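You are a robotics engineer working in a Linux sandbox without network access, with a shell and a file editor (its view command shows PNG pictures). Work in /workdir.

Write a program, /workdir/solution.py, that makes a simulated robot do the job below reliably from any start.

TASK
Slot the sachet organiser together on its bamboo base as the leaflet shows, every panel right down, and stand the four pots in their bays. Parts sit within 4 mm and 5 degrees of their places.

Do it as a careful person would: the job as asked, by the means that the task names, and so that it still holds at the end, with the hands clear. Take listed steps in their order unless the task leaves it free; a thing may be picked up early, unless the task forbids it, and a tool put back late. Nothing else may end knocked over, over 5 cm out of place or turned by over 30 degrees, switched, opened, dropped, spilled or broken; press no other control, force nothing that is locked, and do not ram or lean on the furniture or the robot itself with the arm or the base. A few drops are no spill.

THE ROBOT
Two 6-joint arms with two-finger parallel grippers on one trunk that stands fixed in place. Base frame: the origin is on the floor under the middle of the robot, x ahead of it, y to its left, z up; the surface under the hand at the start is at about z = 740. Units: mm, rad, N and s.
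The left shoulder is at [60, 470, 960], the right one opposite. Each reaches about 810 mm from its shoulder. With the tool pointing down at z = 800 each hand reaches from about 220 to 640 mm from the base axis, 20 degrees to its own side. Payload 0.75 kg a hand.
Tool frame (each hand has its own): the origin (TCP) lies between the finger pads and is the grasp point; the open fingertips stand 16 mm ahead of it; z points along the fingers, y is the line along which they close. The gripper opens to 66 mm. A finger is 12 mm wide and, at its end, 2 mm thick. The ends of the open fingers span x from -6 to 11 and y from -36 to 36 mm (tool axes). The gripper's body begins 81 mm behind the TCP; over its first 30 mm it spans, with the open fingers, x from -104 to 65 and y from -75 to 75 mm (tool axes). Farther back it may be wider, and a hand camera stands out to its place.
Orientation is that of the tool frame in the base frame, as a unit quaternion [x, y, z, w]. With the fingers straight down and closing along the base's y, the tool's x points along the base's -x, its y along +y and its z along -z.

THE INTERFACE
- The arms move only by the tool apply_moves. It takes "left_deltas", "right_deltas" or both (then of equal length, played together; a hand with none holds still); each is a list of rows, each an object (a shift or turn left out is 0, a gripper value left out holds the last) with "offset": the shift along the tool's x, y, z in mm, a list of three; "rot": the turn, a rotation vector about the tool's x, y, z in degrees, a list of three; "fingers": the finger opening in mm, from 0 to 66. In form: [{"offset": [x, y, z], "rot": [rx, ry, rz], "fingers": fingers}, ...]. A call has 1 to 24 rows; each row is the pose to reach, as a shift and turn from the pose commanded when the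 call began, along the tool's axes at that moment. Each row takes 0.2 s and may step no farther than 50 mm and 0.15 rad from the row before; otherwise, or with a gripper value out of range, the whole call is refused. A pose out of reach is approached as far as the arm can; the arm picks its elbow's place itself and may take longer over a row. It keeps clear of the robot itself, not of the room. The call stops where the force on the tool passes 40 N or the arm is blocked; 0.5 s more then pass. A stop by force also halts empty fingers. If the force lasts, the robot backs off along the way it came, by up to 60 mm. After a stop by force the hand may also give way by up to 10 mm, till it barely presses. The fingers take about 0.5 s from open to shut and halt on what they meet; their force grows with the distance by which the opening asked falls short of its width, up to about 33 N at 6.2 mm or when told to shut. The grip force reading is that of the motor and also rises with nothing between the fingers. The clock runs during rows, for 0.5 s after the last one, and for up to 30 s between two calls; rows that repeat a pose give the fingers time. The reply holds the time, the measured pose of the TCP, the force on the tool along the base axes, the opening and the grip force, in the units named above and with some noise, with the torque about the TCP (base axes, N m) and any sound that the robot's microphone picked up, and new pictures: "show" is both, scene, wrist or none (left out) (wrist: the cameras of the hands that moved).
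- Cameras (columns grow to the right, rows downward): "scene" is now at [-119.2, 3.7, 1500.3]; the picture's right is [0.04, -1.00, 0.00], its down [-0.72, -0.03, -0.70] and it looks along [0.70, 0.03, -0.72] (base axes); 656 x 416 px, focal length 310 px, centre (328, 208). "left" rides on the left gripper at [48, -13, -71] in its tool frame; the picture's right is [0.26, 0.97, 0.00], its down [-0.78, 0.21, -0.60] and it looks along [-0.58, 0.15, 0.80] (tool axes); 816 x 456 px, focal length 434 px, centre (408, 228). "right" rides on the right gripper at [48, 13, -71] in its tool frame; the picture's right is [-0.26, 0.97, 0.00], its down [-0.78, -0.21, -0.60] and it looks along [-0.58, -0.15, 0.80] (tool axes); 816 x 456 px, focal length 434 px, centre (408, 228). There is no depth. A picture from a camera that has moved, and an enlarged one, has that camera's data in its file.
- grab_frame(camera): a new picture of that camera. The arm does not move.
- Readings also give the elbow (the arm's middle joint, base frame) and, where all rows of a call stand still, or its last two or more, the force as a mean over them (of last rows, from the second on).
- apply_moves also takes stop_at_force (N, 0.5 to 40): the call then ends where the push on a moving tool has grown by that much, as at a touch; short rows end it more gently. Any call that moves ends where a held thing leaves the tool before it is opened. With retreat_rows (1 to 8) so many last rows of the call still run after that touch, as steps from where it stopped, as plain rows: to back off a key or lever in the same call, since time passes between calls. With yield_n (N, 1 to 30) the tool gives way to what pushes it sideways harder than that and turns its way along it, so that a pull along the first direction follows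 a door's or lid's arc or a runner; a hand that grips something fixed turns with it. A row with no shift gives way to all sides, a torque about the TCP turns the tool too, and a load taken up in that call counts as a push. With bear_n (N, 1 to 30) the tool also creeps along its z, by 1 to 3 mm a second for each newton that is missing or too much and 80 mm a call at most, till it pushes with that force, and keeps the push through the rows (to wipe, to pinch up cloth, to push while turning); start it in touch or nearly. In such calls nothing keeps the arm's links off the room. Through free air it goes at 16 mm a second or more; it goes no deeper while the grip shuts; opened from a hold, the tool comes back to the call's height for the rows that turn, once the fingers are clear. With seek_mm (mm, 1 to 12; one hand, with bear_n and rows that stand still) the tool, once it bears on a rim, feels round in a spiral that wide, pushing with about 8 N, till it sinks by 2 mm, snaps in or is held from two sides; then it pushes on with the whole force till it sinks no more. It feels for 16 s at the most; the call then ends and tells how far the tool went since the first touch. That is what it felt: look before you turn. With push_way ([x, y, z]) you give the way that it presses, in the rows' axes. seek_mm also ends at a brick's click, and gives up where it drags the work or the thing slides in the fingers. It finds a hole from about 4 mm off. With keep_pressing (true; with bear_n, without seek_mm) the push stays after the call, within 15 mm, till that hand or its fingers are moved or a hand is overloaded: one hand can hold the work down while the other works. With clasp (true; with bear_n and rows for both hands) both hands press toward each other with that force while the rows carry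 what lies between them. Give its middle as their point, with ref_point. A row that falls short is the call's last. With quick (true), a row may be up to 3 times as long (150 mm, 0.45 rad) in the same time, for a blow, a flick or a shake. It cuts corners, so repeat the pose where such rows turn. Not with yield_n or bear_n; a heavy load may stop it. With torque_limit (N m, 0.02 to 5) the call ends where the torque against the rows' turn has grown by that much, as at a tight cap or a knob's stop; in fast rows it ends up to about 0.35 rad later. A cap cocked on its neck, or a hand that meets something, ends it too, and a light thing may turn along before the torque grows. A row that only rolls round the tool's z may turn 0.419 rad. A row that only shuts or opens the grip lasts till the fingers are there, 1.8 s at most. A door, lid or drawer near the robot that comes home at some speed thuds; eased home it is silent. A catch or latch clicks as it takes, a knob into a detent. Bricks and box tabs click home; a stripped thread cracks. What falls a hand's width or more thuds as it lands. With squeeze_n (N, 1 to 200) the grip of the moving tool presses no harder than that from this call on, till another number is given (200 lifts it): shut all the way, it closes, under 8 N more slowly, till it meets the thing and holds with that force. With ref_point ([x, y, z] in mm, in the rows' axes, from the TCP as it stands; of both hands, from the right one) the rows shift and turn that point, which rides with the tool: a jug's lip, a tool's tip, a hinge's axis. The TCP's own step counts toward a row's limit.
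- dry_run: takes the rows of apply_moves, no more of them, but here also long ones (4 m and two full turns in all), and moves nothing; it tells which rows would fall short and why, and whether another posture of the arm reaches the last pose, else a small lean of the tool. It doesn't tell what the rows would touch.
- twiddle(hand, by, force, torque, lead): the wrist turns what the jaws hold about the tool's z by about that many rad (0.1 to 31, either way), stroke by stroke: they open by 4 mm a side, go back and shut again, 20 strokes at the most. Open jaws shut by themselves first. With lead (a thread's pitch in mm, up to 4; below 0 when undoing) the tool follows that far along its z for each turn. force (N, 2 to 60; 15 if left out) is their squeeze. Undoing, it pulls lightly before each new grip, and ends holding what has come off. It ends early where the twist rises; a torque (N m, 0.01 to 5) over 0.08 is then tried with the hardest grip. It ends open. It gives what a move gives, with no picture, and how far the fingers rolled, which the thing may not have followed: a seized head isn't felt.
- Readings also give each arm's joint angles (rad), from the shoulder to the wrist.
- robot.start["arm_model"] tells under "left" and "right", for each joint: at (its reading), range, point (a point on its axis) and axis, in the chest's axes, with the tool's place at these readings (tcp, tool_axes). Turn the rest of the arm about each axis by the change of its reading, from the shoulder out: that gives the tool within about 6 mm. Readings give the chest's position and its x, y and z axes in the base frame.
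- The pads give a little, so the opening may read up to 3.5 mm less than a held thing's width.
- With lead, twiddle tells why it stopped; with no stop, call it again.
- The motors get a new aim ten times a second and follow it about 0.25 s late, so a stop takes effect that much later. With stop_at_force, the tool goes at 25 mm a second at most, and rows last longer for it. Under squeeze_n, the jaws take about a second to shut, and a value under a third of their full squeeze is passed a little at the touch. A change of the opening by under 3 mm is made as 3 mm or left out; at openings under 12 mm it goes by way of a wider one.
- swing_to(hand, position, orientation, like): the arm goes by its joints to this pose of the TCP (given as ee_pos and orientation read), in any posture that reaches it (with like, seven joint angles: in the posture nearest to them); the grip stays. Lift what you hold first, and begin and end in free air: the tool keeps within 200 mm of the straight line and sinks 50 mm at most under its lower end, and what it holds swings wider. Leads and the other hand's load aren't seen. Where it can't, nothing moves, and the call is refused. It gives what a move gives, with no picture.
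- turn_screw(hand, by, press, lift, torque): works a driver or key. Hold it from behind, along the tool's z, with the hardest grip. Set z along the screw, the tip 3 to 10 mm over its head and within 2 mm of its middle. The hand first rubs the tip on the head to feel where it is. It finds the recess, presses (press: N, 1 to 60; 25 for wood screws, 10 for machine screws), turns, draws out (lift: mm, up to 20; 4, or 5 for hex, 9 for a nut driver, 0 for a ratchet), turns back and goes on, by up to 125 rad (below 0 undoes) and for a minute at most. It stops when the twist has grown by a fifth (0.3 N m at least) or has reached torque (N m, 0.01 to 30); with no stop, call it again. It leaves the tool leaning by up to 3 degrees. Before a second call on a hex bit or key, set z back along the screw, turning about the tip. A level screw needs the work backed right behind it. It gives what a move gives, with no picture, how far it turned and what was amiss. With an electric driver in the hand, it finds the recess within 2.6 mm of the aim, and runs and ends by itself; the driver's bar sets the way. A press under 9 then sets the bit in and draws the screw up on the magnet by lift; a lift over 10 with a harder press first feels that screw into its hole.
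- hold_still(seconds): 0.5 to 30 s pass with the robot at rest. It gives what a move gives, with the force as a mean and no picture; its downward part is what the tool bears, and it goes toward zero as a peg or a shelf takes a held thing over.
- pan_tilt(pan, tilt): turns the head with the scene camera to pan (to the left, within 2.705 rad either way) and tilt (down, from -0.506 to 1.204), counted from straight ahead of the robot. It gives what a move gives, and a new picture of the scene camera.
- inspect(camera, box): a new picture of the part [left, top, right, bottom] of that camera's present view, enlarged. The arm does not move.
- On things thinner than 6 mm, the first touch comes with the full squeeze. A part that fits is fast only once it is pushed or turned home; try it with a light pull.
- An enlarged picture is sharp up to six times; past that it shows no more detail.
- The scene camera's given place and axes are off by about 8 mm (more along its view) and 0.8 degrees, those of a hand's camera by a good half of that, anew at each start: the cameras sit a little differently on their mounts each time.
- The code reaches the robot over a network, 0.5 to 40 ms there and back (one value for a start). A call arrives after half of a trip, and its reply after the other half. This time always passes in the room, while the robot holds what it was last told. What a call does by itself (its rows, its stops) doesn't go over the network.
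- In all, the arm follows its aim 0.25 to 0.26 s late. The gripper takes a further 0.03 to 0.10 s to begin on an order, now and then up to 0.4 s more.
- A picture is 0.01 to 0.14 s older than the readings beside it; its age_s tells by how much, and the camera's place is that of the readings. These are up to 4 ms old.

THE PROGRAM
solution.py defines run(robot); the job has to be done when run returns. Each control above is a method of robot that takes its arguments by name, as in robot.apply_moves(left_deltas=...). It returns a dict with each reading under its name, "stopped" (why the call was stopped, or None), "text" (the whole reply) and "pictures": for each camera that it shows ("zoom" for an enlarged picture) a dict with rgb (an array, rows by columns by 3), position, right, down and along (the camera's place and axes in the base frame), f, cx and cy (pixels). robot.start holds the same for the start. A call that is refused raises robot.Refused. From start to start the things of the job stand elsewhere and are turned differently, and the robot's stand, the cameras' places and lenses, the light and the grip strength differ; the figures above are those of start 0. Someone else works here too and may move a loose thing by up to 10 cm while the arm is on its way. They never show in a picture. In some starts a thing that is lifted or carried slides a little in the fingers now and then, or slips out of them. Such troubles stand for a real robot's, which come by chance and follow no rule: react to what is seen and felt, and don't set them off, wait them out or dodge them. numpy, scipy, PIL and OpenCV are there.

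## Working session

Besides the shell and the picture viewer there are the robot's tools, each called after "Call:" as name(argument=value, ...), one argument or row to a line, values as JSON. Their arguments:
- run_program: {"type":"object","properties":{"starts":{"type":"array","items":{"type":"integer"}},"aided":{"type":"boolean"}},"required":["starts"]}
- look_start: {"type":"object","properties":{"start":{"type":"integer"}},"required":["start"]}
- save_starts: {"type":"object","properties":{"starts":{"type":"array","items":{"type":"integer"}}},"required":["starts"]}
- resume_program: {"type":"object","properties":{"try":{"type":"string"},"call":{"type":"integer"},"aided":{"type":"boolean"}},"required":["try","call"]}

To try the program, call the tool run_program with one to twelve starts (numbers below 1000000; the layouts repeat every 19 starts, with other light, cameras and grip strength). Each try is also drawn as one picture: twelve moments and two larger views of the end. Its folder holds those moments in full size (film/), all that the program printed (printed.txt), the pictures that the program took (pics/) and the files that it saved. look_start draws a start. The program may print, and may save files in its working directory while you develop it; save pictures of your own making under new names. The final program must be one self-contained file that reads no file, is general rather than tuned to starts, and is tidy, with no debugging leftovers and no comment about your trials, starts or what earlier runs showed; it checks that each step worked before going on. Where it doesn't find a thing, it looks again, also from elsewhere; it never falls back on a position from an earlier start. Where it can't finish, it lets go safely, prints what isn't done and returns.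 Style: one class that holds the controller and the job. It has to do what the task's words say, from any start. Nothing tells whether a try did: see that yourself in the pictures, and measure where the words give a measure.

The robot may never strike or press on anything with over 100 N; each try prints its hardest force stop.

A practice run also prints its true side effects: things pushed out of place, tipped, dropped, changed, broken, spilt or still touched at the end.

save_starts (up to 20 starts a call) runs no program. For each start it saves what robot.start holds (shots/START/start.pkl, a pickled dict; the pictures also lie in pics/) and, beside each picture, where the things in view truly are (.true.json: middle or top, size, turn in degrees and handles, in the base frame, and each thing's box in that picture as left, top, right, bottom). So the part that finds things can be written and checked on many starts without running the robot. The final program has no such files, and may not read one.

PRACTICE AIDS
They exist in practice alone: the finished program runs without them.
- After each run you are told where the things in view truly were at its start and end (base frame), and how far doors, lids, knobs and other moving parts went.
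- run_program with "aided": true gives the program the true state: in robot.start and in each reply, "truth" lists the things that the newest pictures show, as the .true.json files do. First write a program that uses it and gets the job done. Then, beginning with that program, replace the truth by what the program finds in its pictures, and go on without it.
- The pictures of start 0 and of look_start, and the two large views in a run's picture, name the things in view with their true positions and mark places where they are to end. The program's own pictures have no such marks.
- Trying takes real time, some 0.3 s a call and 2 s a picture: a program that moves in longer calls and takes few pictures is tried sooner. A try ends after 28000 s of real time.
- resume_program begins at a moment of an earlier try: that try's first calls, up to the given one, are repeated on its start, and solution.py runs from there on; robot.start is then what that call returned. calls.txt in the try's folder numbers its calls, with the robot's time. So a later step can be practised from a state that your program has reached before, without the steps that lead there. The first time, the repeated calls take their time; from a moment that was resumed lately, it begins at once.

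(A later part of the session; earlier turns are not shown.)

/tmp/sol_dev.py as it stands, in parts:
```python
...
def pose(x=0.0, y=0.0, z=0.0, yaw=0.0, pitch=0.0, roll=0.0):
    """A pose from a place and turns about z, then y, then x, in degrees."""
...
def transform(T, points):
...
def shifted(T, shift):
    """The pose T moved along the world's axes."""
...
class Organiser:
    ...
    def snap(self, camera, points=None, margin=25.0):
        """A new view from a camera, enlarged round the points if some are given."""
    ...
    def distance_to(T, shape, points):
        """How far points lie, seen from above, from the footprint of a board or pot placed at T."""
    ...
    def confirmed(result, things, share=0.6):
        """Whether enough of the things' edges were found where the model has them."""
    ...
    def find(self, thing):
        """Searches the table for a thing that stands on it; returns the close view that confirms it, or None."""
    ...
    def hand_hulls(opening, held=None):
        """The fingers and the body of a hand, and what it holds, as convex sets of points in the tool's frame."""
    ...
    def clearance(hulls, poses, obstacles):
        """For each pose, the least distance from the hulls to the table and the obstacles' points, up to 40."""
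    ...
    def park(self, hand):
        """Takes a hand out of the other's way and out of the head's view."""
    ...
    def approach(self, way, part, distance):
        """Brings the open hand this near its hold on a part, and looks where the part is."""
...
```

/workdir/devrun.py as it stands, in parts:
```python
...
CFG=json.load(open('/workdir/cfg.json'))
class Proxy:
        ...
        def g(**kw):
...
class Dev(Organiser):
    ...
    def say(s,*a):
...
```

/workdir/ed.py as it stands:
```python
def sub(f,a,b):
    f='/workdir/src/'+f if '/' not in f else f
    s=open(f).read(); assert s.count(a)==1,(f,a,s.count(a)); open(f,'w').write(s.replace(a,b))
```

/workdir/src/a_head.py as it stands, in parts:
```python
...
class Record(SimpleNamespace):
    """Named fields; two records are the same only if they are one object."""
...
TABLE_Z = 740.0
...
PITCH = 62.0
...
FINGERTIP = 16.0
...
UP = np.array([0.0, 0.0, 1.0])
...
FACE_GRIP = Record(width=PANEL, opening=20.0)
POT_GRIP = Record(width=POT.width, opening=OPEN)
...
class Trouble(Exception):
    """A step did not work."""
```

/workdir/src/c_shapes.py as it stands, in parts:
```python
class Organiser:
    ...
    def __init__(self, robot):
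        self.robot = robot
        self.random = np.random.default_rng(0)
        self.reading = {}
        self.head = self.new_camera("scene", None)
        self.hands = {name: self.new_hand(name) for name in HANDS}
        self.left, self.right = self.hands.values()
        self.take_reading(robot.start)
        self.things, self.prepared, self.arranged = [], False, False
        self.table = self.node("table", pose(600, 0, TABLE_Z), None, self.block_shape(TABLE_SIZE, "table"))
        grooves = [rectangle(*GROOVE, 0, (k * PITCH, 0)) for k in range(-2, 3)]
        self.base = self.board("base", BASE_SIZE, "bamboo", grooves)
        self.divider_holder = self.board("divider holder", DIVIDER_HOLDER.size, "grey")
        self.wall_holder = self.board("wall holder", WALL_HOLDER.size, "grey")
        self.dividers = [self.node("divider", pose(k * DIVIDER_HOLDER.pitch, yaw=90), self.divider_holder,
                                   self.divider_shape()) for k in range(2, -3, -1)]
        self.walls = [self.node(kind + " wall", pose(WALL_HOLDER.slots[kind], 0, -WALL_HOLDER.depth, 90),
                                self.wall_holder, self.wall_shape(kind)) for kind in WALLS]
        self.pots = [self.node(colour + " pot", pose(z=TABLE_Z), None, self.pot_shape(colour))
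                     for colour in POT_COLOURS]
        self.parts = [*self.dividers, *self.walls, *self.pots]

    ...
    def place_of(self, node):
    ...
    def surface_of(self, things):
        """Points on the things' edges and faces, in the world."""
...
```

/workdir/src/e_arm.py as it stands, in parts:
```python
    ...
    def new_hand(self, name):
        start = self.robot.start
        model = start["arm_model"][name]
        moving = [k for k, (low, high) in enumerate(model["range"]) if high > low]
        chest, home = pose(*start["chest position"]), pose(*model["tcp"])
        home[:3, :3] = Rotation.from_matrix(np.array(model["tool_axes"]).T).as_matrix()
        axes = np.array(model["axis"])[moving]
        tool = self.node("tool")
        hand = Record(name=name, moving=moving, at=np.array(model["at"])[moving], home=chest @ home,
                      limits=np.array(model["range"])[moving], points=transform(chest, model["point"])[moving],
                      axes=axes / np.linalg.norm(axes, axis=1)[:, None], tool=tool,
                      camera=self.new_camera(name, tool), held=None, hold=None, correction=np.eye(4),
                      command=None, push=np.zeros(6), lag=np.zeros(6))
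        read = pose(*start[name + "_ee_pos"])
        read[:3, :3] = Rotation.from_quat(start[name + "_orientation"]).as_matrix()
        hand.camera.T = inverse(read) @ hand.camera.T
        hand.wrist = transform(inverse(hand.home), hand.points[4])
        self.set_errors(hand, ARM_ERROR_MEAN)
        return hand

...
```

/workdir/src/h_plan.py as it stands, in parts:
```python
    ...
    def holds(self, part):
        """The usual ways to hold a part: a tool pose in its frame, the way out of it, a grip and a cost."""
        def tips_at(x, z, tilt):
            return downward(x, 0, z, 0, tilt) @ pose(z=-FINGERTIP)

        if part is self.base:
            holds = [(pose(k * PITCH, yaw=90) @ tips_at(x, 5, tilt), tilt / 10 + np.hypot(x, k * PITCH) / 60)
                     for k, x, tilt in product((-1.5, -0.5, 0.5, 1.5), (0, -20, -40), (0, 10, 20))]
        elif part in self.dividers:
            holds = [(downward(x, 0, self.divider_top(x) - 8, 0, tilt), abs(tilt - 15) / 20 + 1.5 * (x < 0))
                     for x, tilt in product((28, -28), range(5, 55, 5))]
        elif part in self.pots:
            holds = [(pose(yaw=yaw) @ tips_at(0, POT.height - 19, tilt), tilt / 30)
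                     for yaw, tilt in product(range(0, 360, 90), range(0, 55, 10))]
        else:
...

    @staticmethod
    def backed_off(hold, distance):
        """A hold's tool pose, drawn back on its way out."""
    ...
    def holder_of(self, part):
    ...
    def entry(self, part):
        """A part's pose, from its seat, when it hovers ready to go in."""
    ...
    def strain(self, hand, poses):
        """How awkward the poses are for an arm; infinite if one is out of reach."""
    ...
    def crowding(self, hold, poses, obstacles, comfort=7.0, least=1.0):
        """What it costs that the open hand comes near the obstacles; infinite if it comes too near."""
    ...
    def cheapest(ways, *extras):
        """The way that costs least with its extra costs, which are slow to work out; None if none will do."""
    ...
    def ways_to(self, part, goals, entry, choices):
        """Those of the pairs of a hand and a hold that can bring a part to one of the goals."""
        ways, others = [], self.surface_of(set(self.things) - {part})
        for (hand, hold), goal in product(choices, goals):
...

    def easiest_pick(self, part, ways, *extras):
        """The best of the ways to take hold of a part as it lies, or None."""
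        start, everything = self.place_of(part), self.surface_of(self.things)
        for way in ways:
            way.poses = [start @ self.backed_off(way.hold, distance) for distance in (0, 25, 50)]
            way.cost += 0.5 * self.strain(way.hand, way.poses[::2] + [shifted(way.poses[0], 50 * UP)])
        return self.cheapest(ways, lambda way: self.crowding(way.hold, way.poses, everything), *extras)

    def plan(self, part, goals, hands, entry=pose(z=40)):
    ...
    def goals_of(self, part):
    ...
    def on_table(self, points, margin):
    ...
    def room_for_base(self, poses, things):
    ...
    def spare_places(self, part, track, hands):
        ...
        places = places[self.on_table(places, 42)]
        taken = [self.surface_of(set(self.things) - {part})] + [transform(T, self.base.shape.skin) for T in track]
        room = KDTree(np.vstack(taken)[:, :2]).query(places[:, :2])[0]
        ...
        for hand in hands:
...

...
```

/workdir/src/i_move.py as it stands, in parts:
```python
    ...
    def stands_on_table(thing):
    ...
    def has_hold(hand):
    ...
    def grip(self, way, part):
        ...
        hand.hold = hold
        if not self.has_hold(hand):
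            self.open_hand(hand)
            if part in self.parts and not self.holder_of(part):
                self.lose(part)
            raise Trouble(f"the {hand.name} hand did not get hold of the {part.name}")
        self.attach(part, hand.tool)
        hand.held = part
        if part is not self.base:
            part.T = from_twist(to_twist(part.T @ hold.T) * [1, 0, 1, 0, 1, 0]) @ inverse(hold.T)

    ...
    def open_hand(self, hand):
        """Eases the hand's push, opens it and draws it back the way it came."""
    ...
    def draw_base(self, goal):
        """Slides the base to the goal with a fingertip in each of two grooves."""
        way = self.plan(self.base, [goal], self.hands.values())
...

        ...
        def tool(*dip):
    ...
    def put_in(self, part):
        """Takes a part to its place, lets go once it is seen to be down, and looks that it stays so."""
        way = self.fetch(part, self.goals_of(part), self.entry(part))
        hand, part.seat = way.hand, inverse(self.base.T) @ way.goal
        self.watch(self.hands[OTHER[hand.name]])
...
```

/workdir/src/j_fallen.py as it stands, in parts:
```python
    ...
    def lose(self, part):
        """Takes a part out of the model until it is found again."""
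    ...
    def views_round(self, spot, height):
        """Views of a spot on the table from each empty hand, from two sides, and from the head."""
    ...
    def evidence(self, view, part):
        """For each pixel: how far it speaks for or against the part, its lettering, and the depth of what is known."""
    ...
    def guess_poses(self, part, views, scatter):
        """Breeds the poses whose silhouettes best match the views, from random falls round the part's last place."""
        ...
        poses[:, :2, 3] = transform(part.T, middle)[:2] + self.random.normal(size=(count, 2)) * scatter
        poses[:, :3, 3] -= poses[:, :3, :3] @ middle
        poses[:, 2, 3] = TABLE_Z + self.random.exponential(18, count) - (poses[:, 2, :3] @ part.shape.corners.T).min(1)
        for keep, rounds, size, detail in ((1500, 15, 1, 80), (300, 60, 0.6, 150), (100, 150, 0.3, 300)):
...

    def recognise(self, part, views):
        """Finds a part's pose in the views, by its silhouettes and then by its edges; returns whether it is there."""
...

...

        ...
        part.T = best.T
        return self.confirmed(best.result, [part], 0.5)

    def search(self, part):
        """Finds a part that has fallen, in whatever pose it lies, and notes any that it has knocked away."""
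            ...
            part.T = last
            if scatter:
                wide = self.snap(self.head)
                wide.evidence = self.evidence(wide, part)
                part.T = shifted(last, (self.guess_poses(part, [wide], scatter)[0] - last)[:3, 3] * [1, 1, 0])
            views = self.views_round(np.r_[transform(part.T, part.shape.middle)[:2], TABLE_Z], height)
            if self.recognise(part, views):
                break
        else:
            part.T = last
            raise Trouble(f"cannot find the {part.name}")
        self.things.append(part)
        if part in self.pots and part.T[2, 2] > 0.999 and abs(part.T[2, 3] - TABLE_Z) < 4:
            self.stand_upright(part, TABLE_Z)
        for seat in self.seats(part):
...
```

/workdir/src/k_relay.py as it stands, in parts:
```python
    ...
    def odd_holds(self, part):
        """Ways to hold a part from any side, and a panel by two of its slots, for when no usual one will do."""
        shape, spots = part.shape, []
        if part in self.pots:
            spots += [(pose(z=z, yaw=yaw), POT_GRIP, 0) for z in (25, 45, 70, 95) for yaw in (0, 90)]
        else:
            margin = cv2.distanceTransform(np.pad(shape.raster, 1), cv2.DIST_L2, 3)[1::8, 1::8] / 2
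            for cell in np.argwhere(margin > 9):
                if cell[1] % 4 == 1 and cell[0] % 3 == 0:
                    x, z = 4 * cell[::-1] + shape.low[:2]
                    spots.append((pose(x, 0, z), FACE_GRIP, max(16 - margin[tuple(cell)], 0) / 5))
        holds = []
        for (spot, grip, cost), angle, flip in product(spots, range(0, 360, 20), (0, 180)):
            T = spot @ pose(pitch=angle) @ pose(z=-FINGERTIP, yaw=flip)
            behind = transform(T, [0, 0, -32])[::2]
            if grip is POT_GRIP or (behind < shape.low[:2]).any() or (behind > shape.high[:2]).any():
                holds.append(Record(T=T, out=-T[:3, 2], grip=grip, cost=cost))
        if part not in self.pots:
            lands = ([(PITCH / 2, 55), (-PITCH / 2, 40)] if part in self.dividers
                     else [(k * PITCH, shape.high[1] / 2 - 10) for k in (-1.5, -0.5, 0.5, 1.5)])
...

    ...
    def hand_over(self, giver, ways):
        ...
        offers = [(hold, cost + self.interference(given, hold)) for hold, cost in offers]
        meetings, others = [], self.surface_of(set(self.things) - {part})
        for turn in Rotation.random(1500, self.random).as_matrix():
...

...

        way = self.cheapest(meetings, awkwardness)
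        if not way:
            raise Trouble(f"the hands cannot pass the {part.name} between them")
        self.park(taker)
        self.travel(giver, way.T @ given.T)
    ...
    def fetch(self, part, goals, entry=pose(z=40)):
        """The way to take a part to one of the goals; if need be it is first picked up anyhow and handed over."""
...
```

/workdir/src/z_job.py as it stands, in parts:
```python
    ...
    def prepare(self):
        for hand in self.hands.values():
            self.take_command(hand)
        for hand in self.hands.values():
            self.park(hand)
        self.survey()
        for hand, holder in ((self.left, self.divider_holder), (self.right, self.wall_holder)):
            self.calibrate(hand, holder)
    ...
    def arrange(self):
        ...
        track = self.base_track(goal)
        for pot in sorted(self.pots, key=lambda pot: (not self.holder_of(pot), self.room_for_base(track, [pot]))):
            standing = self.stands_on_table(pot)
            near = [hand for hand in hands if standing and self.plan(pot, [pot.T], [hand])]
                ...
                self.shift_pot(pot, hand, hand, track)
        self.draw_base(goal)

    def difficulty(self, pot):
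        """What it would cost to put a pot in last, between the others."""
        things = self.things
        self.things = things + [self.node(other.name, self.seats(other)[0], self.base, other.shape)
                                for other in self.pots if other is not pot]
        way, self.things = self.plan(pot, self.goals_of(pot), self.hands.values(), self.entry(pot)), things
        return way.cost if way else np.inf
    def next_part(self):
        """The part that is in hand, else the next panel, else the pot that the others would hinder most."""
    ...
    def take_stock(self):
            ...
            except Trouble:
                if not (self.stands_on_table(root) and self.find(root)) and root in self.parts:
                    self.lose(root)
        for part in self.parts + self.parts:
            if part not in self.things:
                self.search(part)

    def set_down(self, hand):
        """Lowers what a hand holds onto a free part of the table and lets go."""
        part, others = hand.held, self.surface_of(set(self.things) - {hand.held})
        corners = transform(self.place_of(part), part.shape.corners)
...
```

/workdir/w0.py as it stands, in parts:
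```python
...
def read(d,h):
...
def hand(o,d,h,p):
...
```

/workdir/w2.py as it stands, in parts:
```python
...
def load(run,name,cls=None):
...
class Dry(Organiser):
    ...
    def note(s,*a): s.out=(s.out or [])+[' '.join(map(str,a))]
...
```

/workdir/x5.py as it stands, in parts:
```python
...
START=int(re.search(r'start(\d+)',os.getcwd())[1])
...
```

```bash
cd /workdir; cp -r src /tmp/src_021; python3 - <<'EOF'
from ed import sub
# others_than
sub('c_shapes.py','''    @staticmethod
    def rides_on(''','''    def surface_round(self, part):
        """Points on all things but this one and those that ride on it."""
        return self.surface_of([thing for thing in self.things if not self.rides_on(thing, part)])

    @staticmethod
    def rides_on(''')
sub('c_shapes.py','self.things, self.prepared, self.arranged = [], False, False','self.things, self.missed, self.prepared, self.arranged = [], [], False, False')
sub('h_plan.py','ways, others = [], self.surface_of(set(self.things) - {part})','ways, others = [], self.surface_round(part)')
sub('h_plan.py','taken = [self.surface_of(set(self.things) - {part})]','taken = [self.surface_round(part)]')
sub('k_relay.py','meetings, others = [], self.surface_of(set(self.things) - {part})','meetings, others = [], self.surface_round(part)')
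sub('z_job.py','part, others = hand.held, self.surface_of(set(self.things) - {hand.held})','part, others = hand.held, self.surface_round(hand.held)')
sub('h_plan.py','''        start, everything = self.place_of(part), self.surface_of(self.things)
        for way in ways:
            way.poses = [start @ self.backed_off(way.hold, distance) for distance in (0, 25, 50)]
            way.cost += 0.5 * self.strain(way.hand, way.poses[::2] + [shifted(way.poses[0], 50 * UP)])
        return self.cheapest(ways, lambda way: self.crowding(way.hold, way.poses, everything), *extras)
''','''        def bycatch(way):
            jaws = np.vstack(self.hand_hulls(way.hold.grip.opening)[:2])
            return 0 if self.clearance([jaws], way.poses[:1], others)[0] > 0.5 else np.inf

        start, others, everything = self.place_of(part), self.surface_round(part), self.surface_of(self.things)
        ways = [way for way in ways if not way.hand.held]
        for way in ways:
            way.poses = [start @ self.backed_off(way.hold, distance) for distance in (0, 25, 50)]
            way.cost += 0.5 * self.strain(way.hand, way.poses[::2] + [shifted(way.poses[0], 50 * UP)])
            way.cost += 3 * sum(np.linalg.norm(way.poses[0][:3, 3] - point) < 12 for point in self.missed)
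        return self.cheapest(ways, bycatch, lambda way: self.crowding(way.hold, way.poses, everything), *extras)
''')
sub('h_plan.py','(0, -20, -40), (0, 10, 20))]','(0, -20, -40), range(0, 45, 10))]')
sub('h_plan.py','tilt / 10 + np.hypot(x, k * PITCH) / 60)','(tilt / 14) ** 2 + np.hypot(x, k * PITCH) / 60)')
sub('i_move.py','''        if not self.has_hold(hand):
            self.open_hand(hand)
''','''        if not self.has_hold(hand):
            self.missed.append(hand.tool.T[:3, 3])
            self.open_hand(hand)
''')
sub('i_move.py','''        hand.held = part
''','''        hand.held, hand.setbacks = part, 0
''')
sub('e_arm.py','held=None, hold=None, correction=np.eye(4),\n                      command=None,','held=None, hold=None, setbacks=0,\n                      correction=np.eye(4), command=None,')
sub('i_move.py','''        if not way:
            raise Trouble("no hand reaches the base")
''','''        if not way:
            return
''')
sub('i_move.py','"""Slides the base to the goal with a fingertip in each of two grooves."""','"""Slides the base to the goal with a fingertip in each of two grooves, if two are free and in reach."""')
sub('i_move.py','''        way = self.fetch(part, self.goals_of(part), self.entry(part))
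''','''        if part not in self.things:
            raise Trouble(f"the {part.name} is not to be found")
        way = self.fetch(part, self.goals_of(part), self.entry(part))
''')
sub('k_relay.py','''        shape, spots = part.shape, []
        if part in self.pots:
            spots += [(pose(z=z, yaw=yaw), POT_GRIP, 0) for z in (25, 45, 70, 95) for yaw in (0, 90)]
        else:
            margin = cv2.distanceTransform(np.pad(shape.raster, 1), cv2.DIST_L2, 3)[1::8, 1::8] / 2
            for cell in np.argwhere(margin > 9):
                if cell[1] % 4 == 1 and cell[0] % 3 == 0:
                    x, z = 4 * cell[::-1] + shape.low[:2]
                    spots.append((pose(x, 0, z), FACE_GRIP, max(16 - margin[tuple(cell)], 0) / 5))
        holds = []
        for (spot, grip, cost), angle, flip in product(spots, range(0, 360, 20), (0, 180)):
            T = spot @ pose(pitch=angle) @ pose(z=-FINGERTIP, yaw=flip)
            behind = transform(T, [0, 0, -32])[::2]
            if grip is POT_GRIP or (behind < shape.low[:2]).any() or (behind > shape.high[:2]).any():
                holds.append(Record(T=T, out=-T[:3, 2], grip=grip, cost=cost))
        if part not in self.pots:
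''','''        shape, holds = part.shape, []
        if part in self.pots:
            for z, yaw, angle in product((25, 45, 70, 95), range(0, 360, 90), range(0, 360, 15)):
                T = pose(0, 0, z, yaw, angle) @ pose(z=-FINGERTIP)
                holds.append(Record(T=T, out=-T[:3, 2], grip=POT_GRIP, cost=0.0))
        else:
            margin = cv2.distanceTransform(np.pad(shape.raster, 1), cv2.DIST_L2, 3)[1:-1, 1:-1] / 2
            for row, column in self.random.choice(np.argwhere(margin > 7), 5000):
                x, z = np.array([column, row]) / 2 + shape.low[:2]
                T = pose(x, 0, z, self.random.choice([0, 180]), self.random.uniform(0, 360)) @ pose(z=-FINGERTIP)
                behind = transform(T, [0, 0, -28])[::2]
                if (behind < shape.low[:2]).any() or (behind > shape.high[:2]).any():
                    holds.append(Record(T=T, out=-T[:3, 2], grip=FACE_GRIP, cost=max(16 - margin[row, column], 0) / 4))
''')
sub('k_relay.py','''        way = self.cheapest(meetings, awkwardness)
        if not way:''','''        way = self.cheapest(meetings, awkwardness)
        if not way or taker.held:''')
sub('j_fallen.py','''            if scatter:
                wide = self.snap(self.head)
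                wide.evidence = self.evidence(wide, part)
                part.T = shifted(last, (self.guess_poses(part, [wide], scatter)[0] - last)[:3, 3] * [1, 1, 0])
            views = self.views_round(np.r_[transform(part.T, part.shape.middle)[:2], TABLE_Z], height)
            if self.recognise(part, views):
                break
        else:
            part.T = last
            raise Trouble(f"cannot find the {part.name}")
''','''            if scatter:
                wide = self.snap(self.head)
                wide.evidence = self.evidence(wide, part)
                part.T = shifted(last, (self.guess_poses(part, [wide], scatter)[0] - last)[:3, 3] * [1, 1, 0])
            spot = np.r_[transform(part.T, part.shape.middle)[:2], TABLE_Z]
            if self.on_table(spot, -30):
                views = self.views_round(spot, height)
                if self.recognise(part, views):
                    break
        else:
            part.T = last
            return
''')
sub('j_fallen.py','''        return self.confirmed(best.result, [part], 0.5)''','''        return self.confirmed(best.result, [part], 0.5) and self.on_table(transform(part.T, part.shape.middle), 0)''')
sub('j_fallen.py','''        poses[:, :3, 3] -= poses[:, :3, :3] @ middle
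''','''        poses = poses[self.on_table(poses[:, :3, 3], -100)]
        poses[:, :3, 3] -= poses[:, :3, :3] @ middle
''') if False else None
sub('z_job.py','''        for pot in sorted(self.pots, key=lambda pot: (not self.holder_of(pot), self.room_for_base(track, [pot]))):
''','''        pots = [pot for pot in self.pots if pot in self.things and not pot.done]
        for pot in sorted(pots, key=lambda pot: (not self.holder_of(pot), self.room_for_base(track, [pot]))):
''')
sub('z_job.py','''        self.draw_base(goal)
''','''        if np.abs(track[-1] - track[0]).max() > 0:
            self.draw_base(goal)
''') if False else None
sub('z_job.py','''        things = self.things
''','''        things = self.things
        if pot not in things:
            return 0.0
''')
sub('z_job.py','''        for hand in self.hands.values():
            self.park(hand)
        for root in [thing''','''        for hand in self.hands.values():
            hand.setbacks += 1
            if hand.held and hand.setbacks > 2:
                self.set_down(hand)
            self.park(hand)
        for root in [thing''')
sub('z_job.py','''                if not (self.stands_on_table(root) and self.find(root)) and root in self.parts:
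                    self.lose(root)
        for part in self.parts + self.parts:
            if part not in self.things:
                self.search(part)
''','''                if self.stands_on_table(root) and self.find(root):
                    self.arranged &= root is not self.base
                elif root in self.parts:
                    self.lose(root)
        sought = []
        while part := next((part for part in self.parts if part not in self.things + sought), None):
            sought.append(part)
            self.search(part)
''')
EOF
sed -i 's/    if not hasattr(o,.prepared.):/    vars(o).setdefault("missed",[])\n    for h in o.hands.values(): vars(h).setdefault("setbacks",0)\n&/' w2.py
cat > t39.py <<'EOF'
from w2 import *
import traceback
# plan the next part from a checkpoint, dry
for a in sys.argv[1:]:
    run,ck=a.split(':'); o=load(run,ck,Dry); p=o.next_part(); t=time.time(); T=o.place_of(p)
    try: w=o.fetch(p,o.goals_of(p),o.entry(p)); o.note('way',w.hand.name[0],'%.1f'%w.cost,(w.hold.T@pose(z=16))[:3,3].round(),'tilt %.0f'%np.degrees(np.arccos(-w.hold.T[2,2])))
    except Exception as e: o.note('TROUBLE',traceback.format_exc() if not isinstance(e,Trouble) else e)
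    print(a,p.name,transform(T,p.shape.middle).round(),'up %.2f n %.2f'%(T[2,2],T[2,1]),'%.0fs'%(time.time()-t),'|'.join(o.out),flush=True)
EOF
grep "checkpoint put" runs/021_start50/log.txt | sed -n '4,9p;17p' | tr '\n' ' '; timeout 500 python3 t39.py 021_start50:put5 021_start50:put6 021_start50:put9 021_start50:put16
```

```text
[218 340s] checkpoint put4 [251 396s] checkpoint put5 [282 450s] checkpoint put6 [314 506s] checkpoint put7 [347 569s] checkpoint put8 [380 631s] checkpoint put9 [649 1145s] checkpoint put17 021_start50:put5 divider [489. 142. 799.] up 0.90 n 0.44 1s TROUBLE no hand can get hold of the divider
021_start50:put6 divider [487. 140. 800.] up 0.93 n 0.37 4s grip l w4 tilt25 c20.8|grip r w4 tilt39 c10.6|grip l w4 tilt46 c4.1|way l 0.5 [-24.   0.  35.] tilt 15
021_start50:put9 divider [482. 129. 803.] up 1.00 n 0.00 5s grip l w4 tilt4 c15.2|grip r w4 tilt47 c10.8|grip l w4 tilt44 c4.9|way l 0.5 [-24.   0.  35.] tilt 15
021_start50:put16 divider [480. 127. 803.] up 1.00 n -0.00 5s grip l w4 tilt3 c15.3|grip r w4 tilt39 c10.3|grip l w4 tilt49 c3.7|way l 0.5 [-24.   0.  35.] tilt 15
```

```bash
cd /workdir; python3 - <<'EOF'
from ed import sub
sub('h_plan.py','others)[0] > 0.5 else np.inf','others)[0] > 0.5 else 30')
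s=open('/workdir/x7.py').read()
s+='''    def approach(s,way,part,distance):
        if not hasattr(s,'napp'): s.napp=0; s.g=np.random.default_rng(START+1000); s.movedat=int(s.g.integers(1,16))
        s.napp+=1
        if s.napp==s.movedat and CFG.get('moves') and not s.holder_of(part):
            root=part.parent or part
            if s.g.random()<.3 and s.arranged: root=s.base
            if s.stands_on_table(root):
                for k in range(200):
                    a=s.g.uniform(0,6.28); d=s.g.uniform(25,100); T=shifted(root.T@pose(yaw=s.g.normal(0,5)),[d*np.cos(a),d*np.sin(a),0])
                    if s.distance_to(T,root.shape,s.surface_round(root)).min()>10 and s.on_table(transform(T,root.shape.corners),5).all():
                        s.say('TROUBLE model moved',root.name,T[:2,3]-root.T[:2,3]); root.T=T; break
        return super().approach(way,part,distance)
'''
open('/workdir/x7.py','w').write(s)
EOF
python3 mk.py x7.py moves=1 last=24
```

```text
(no output)
```

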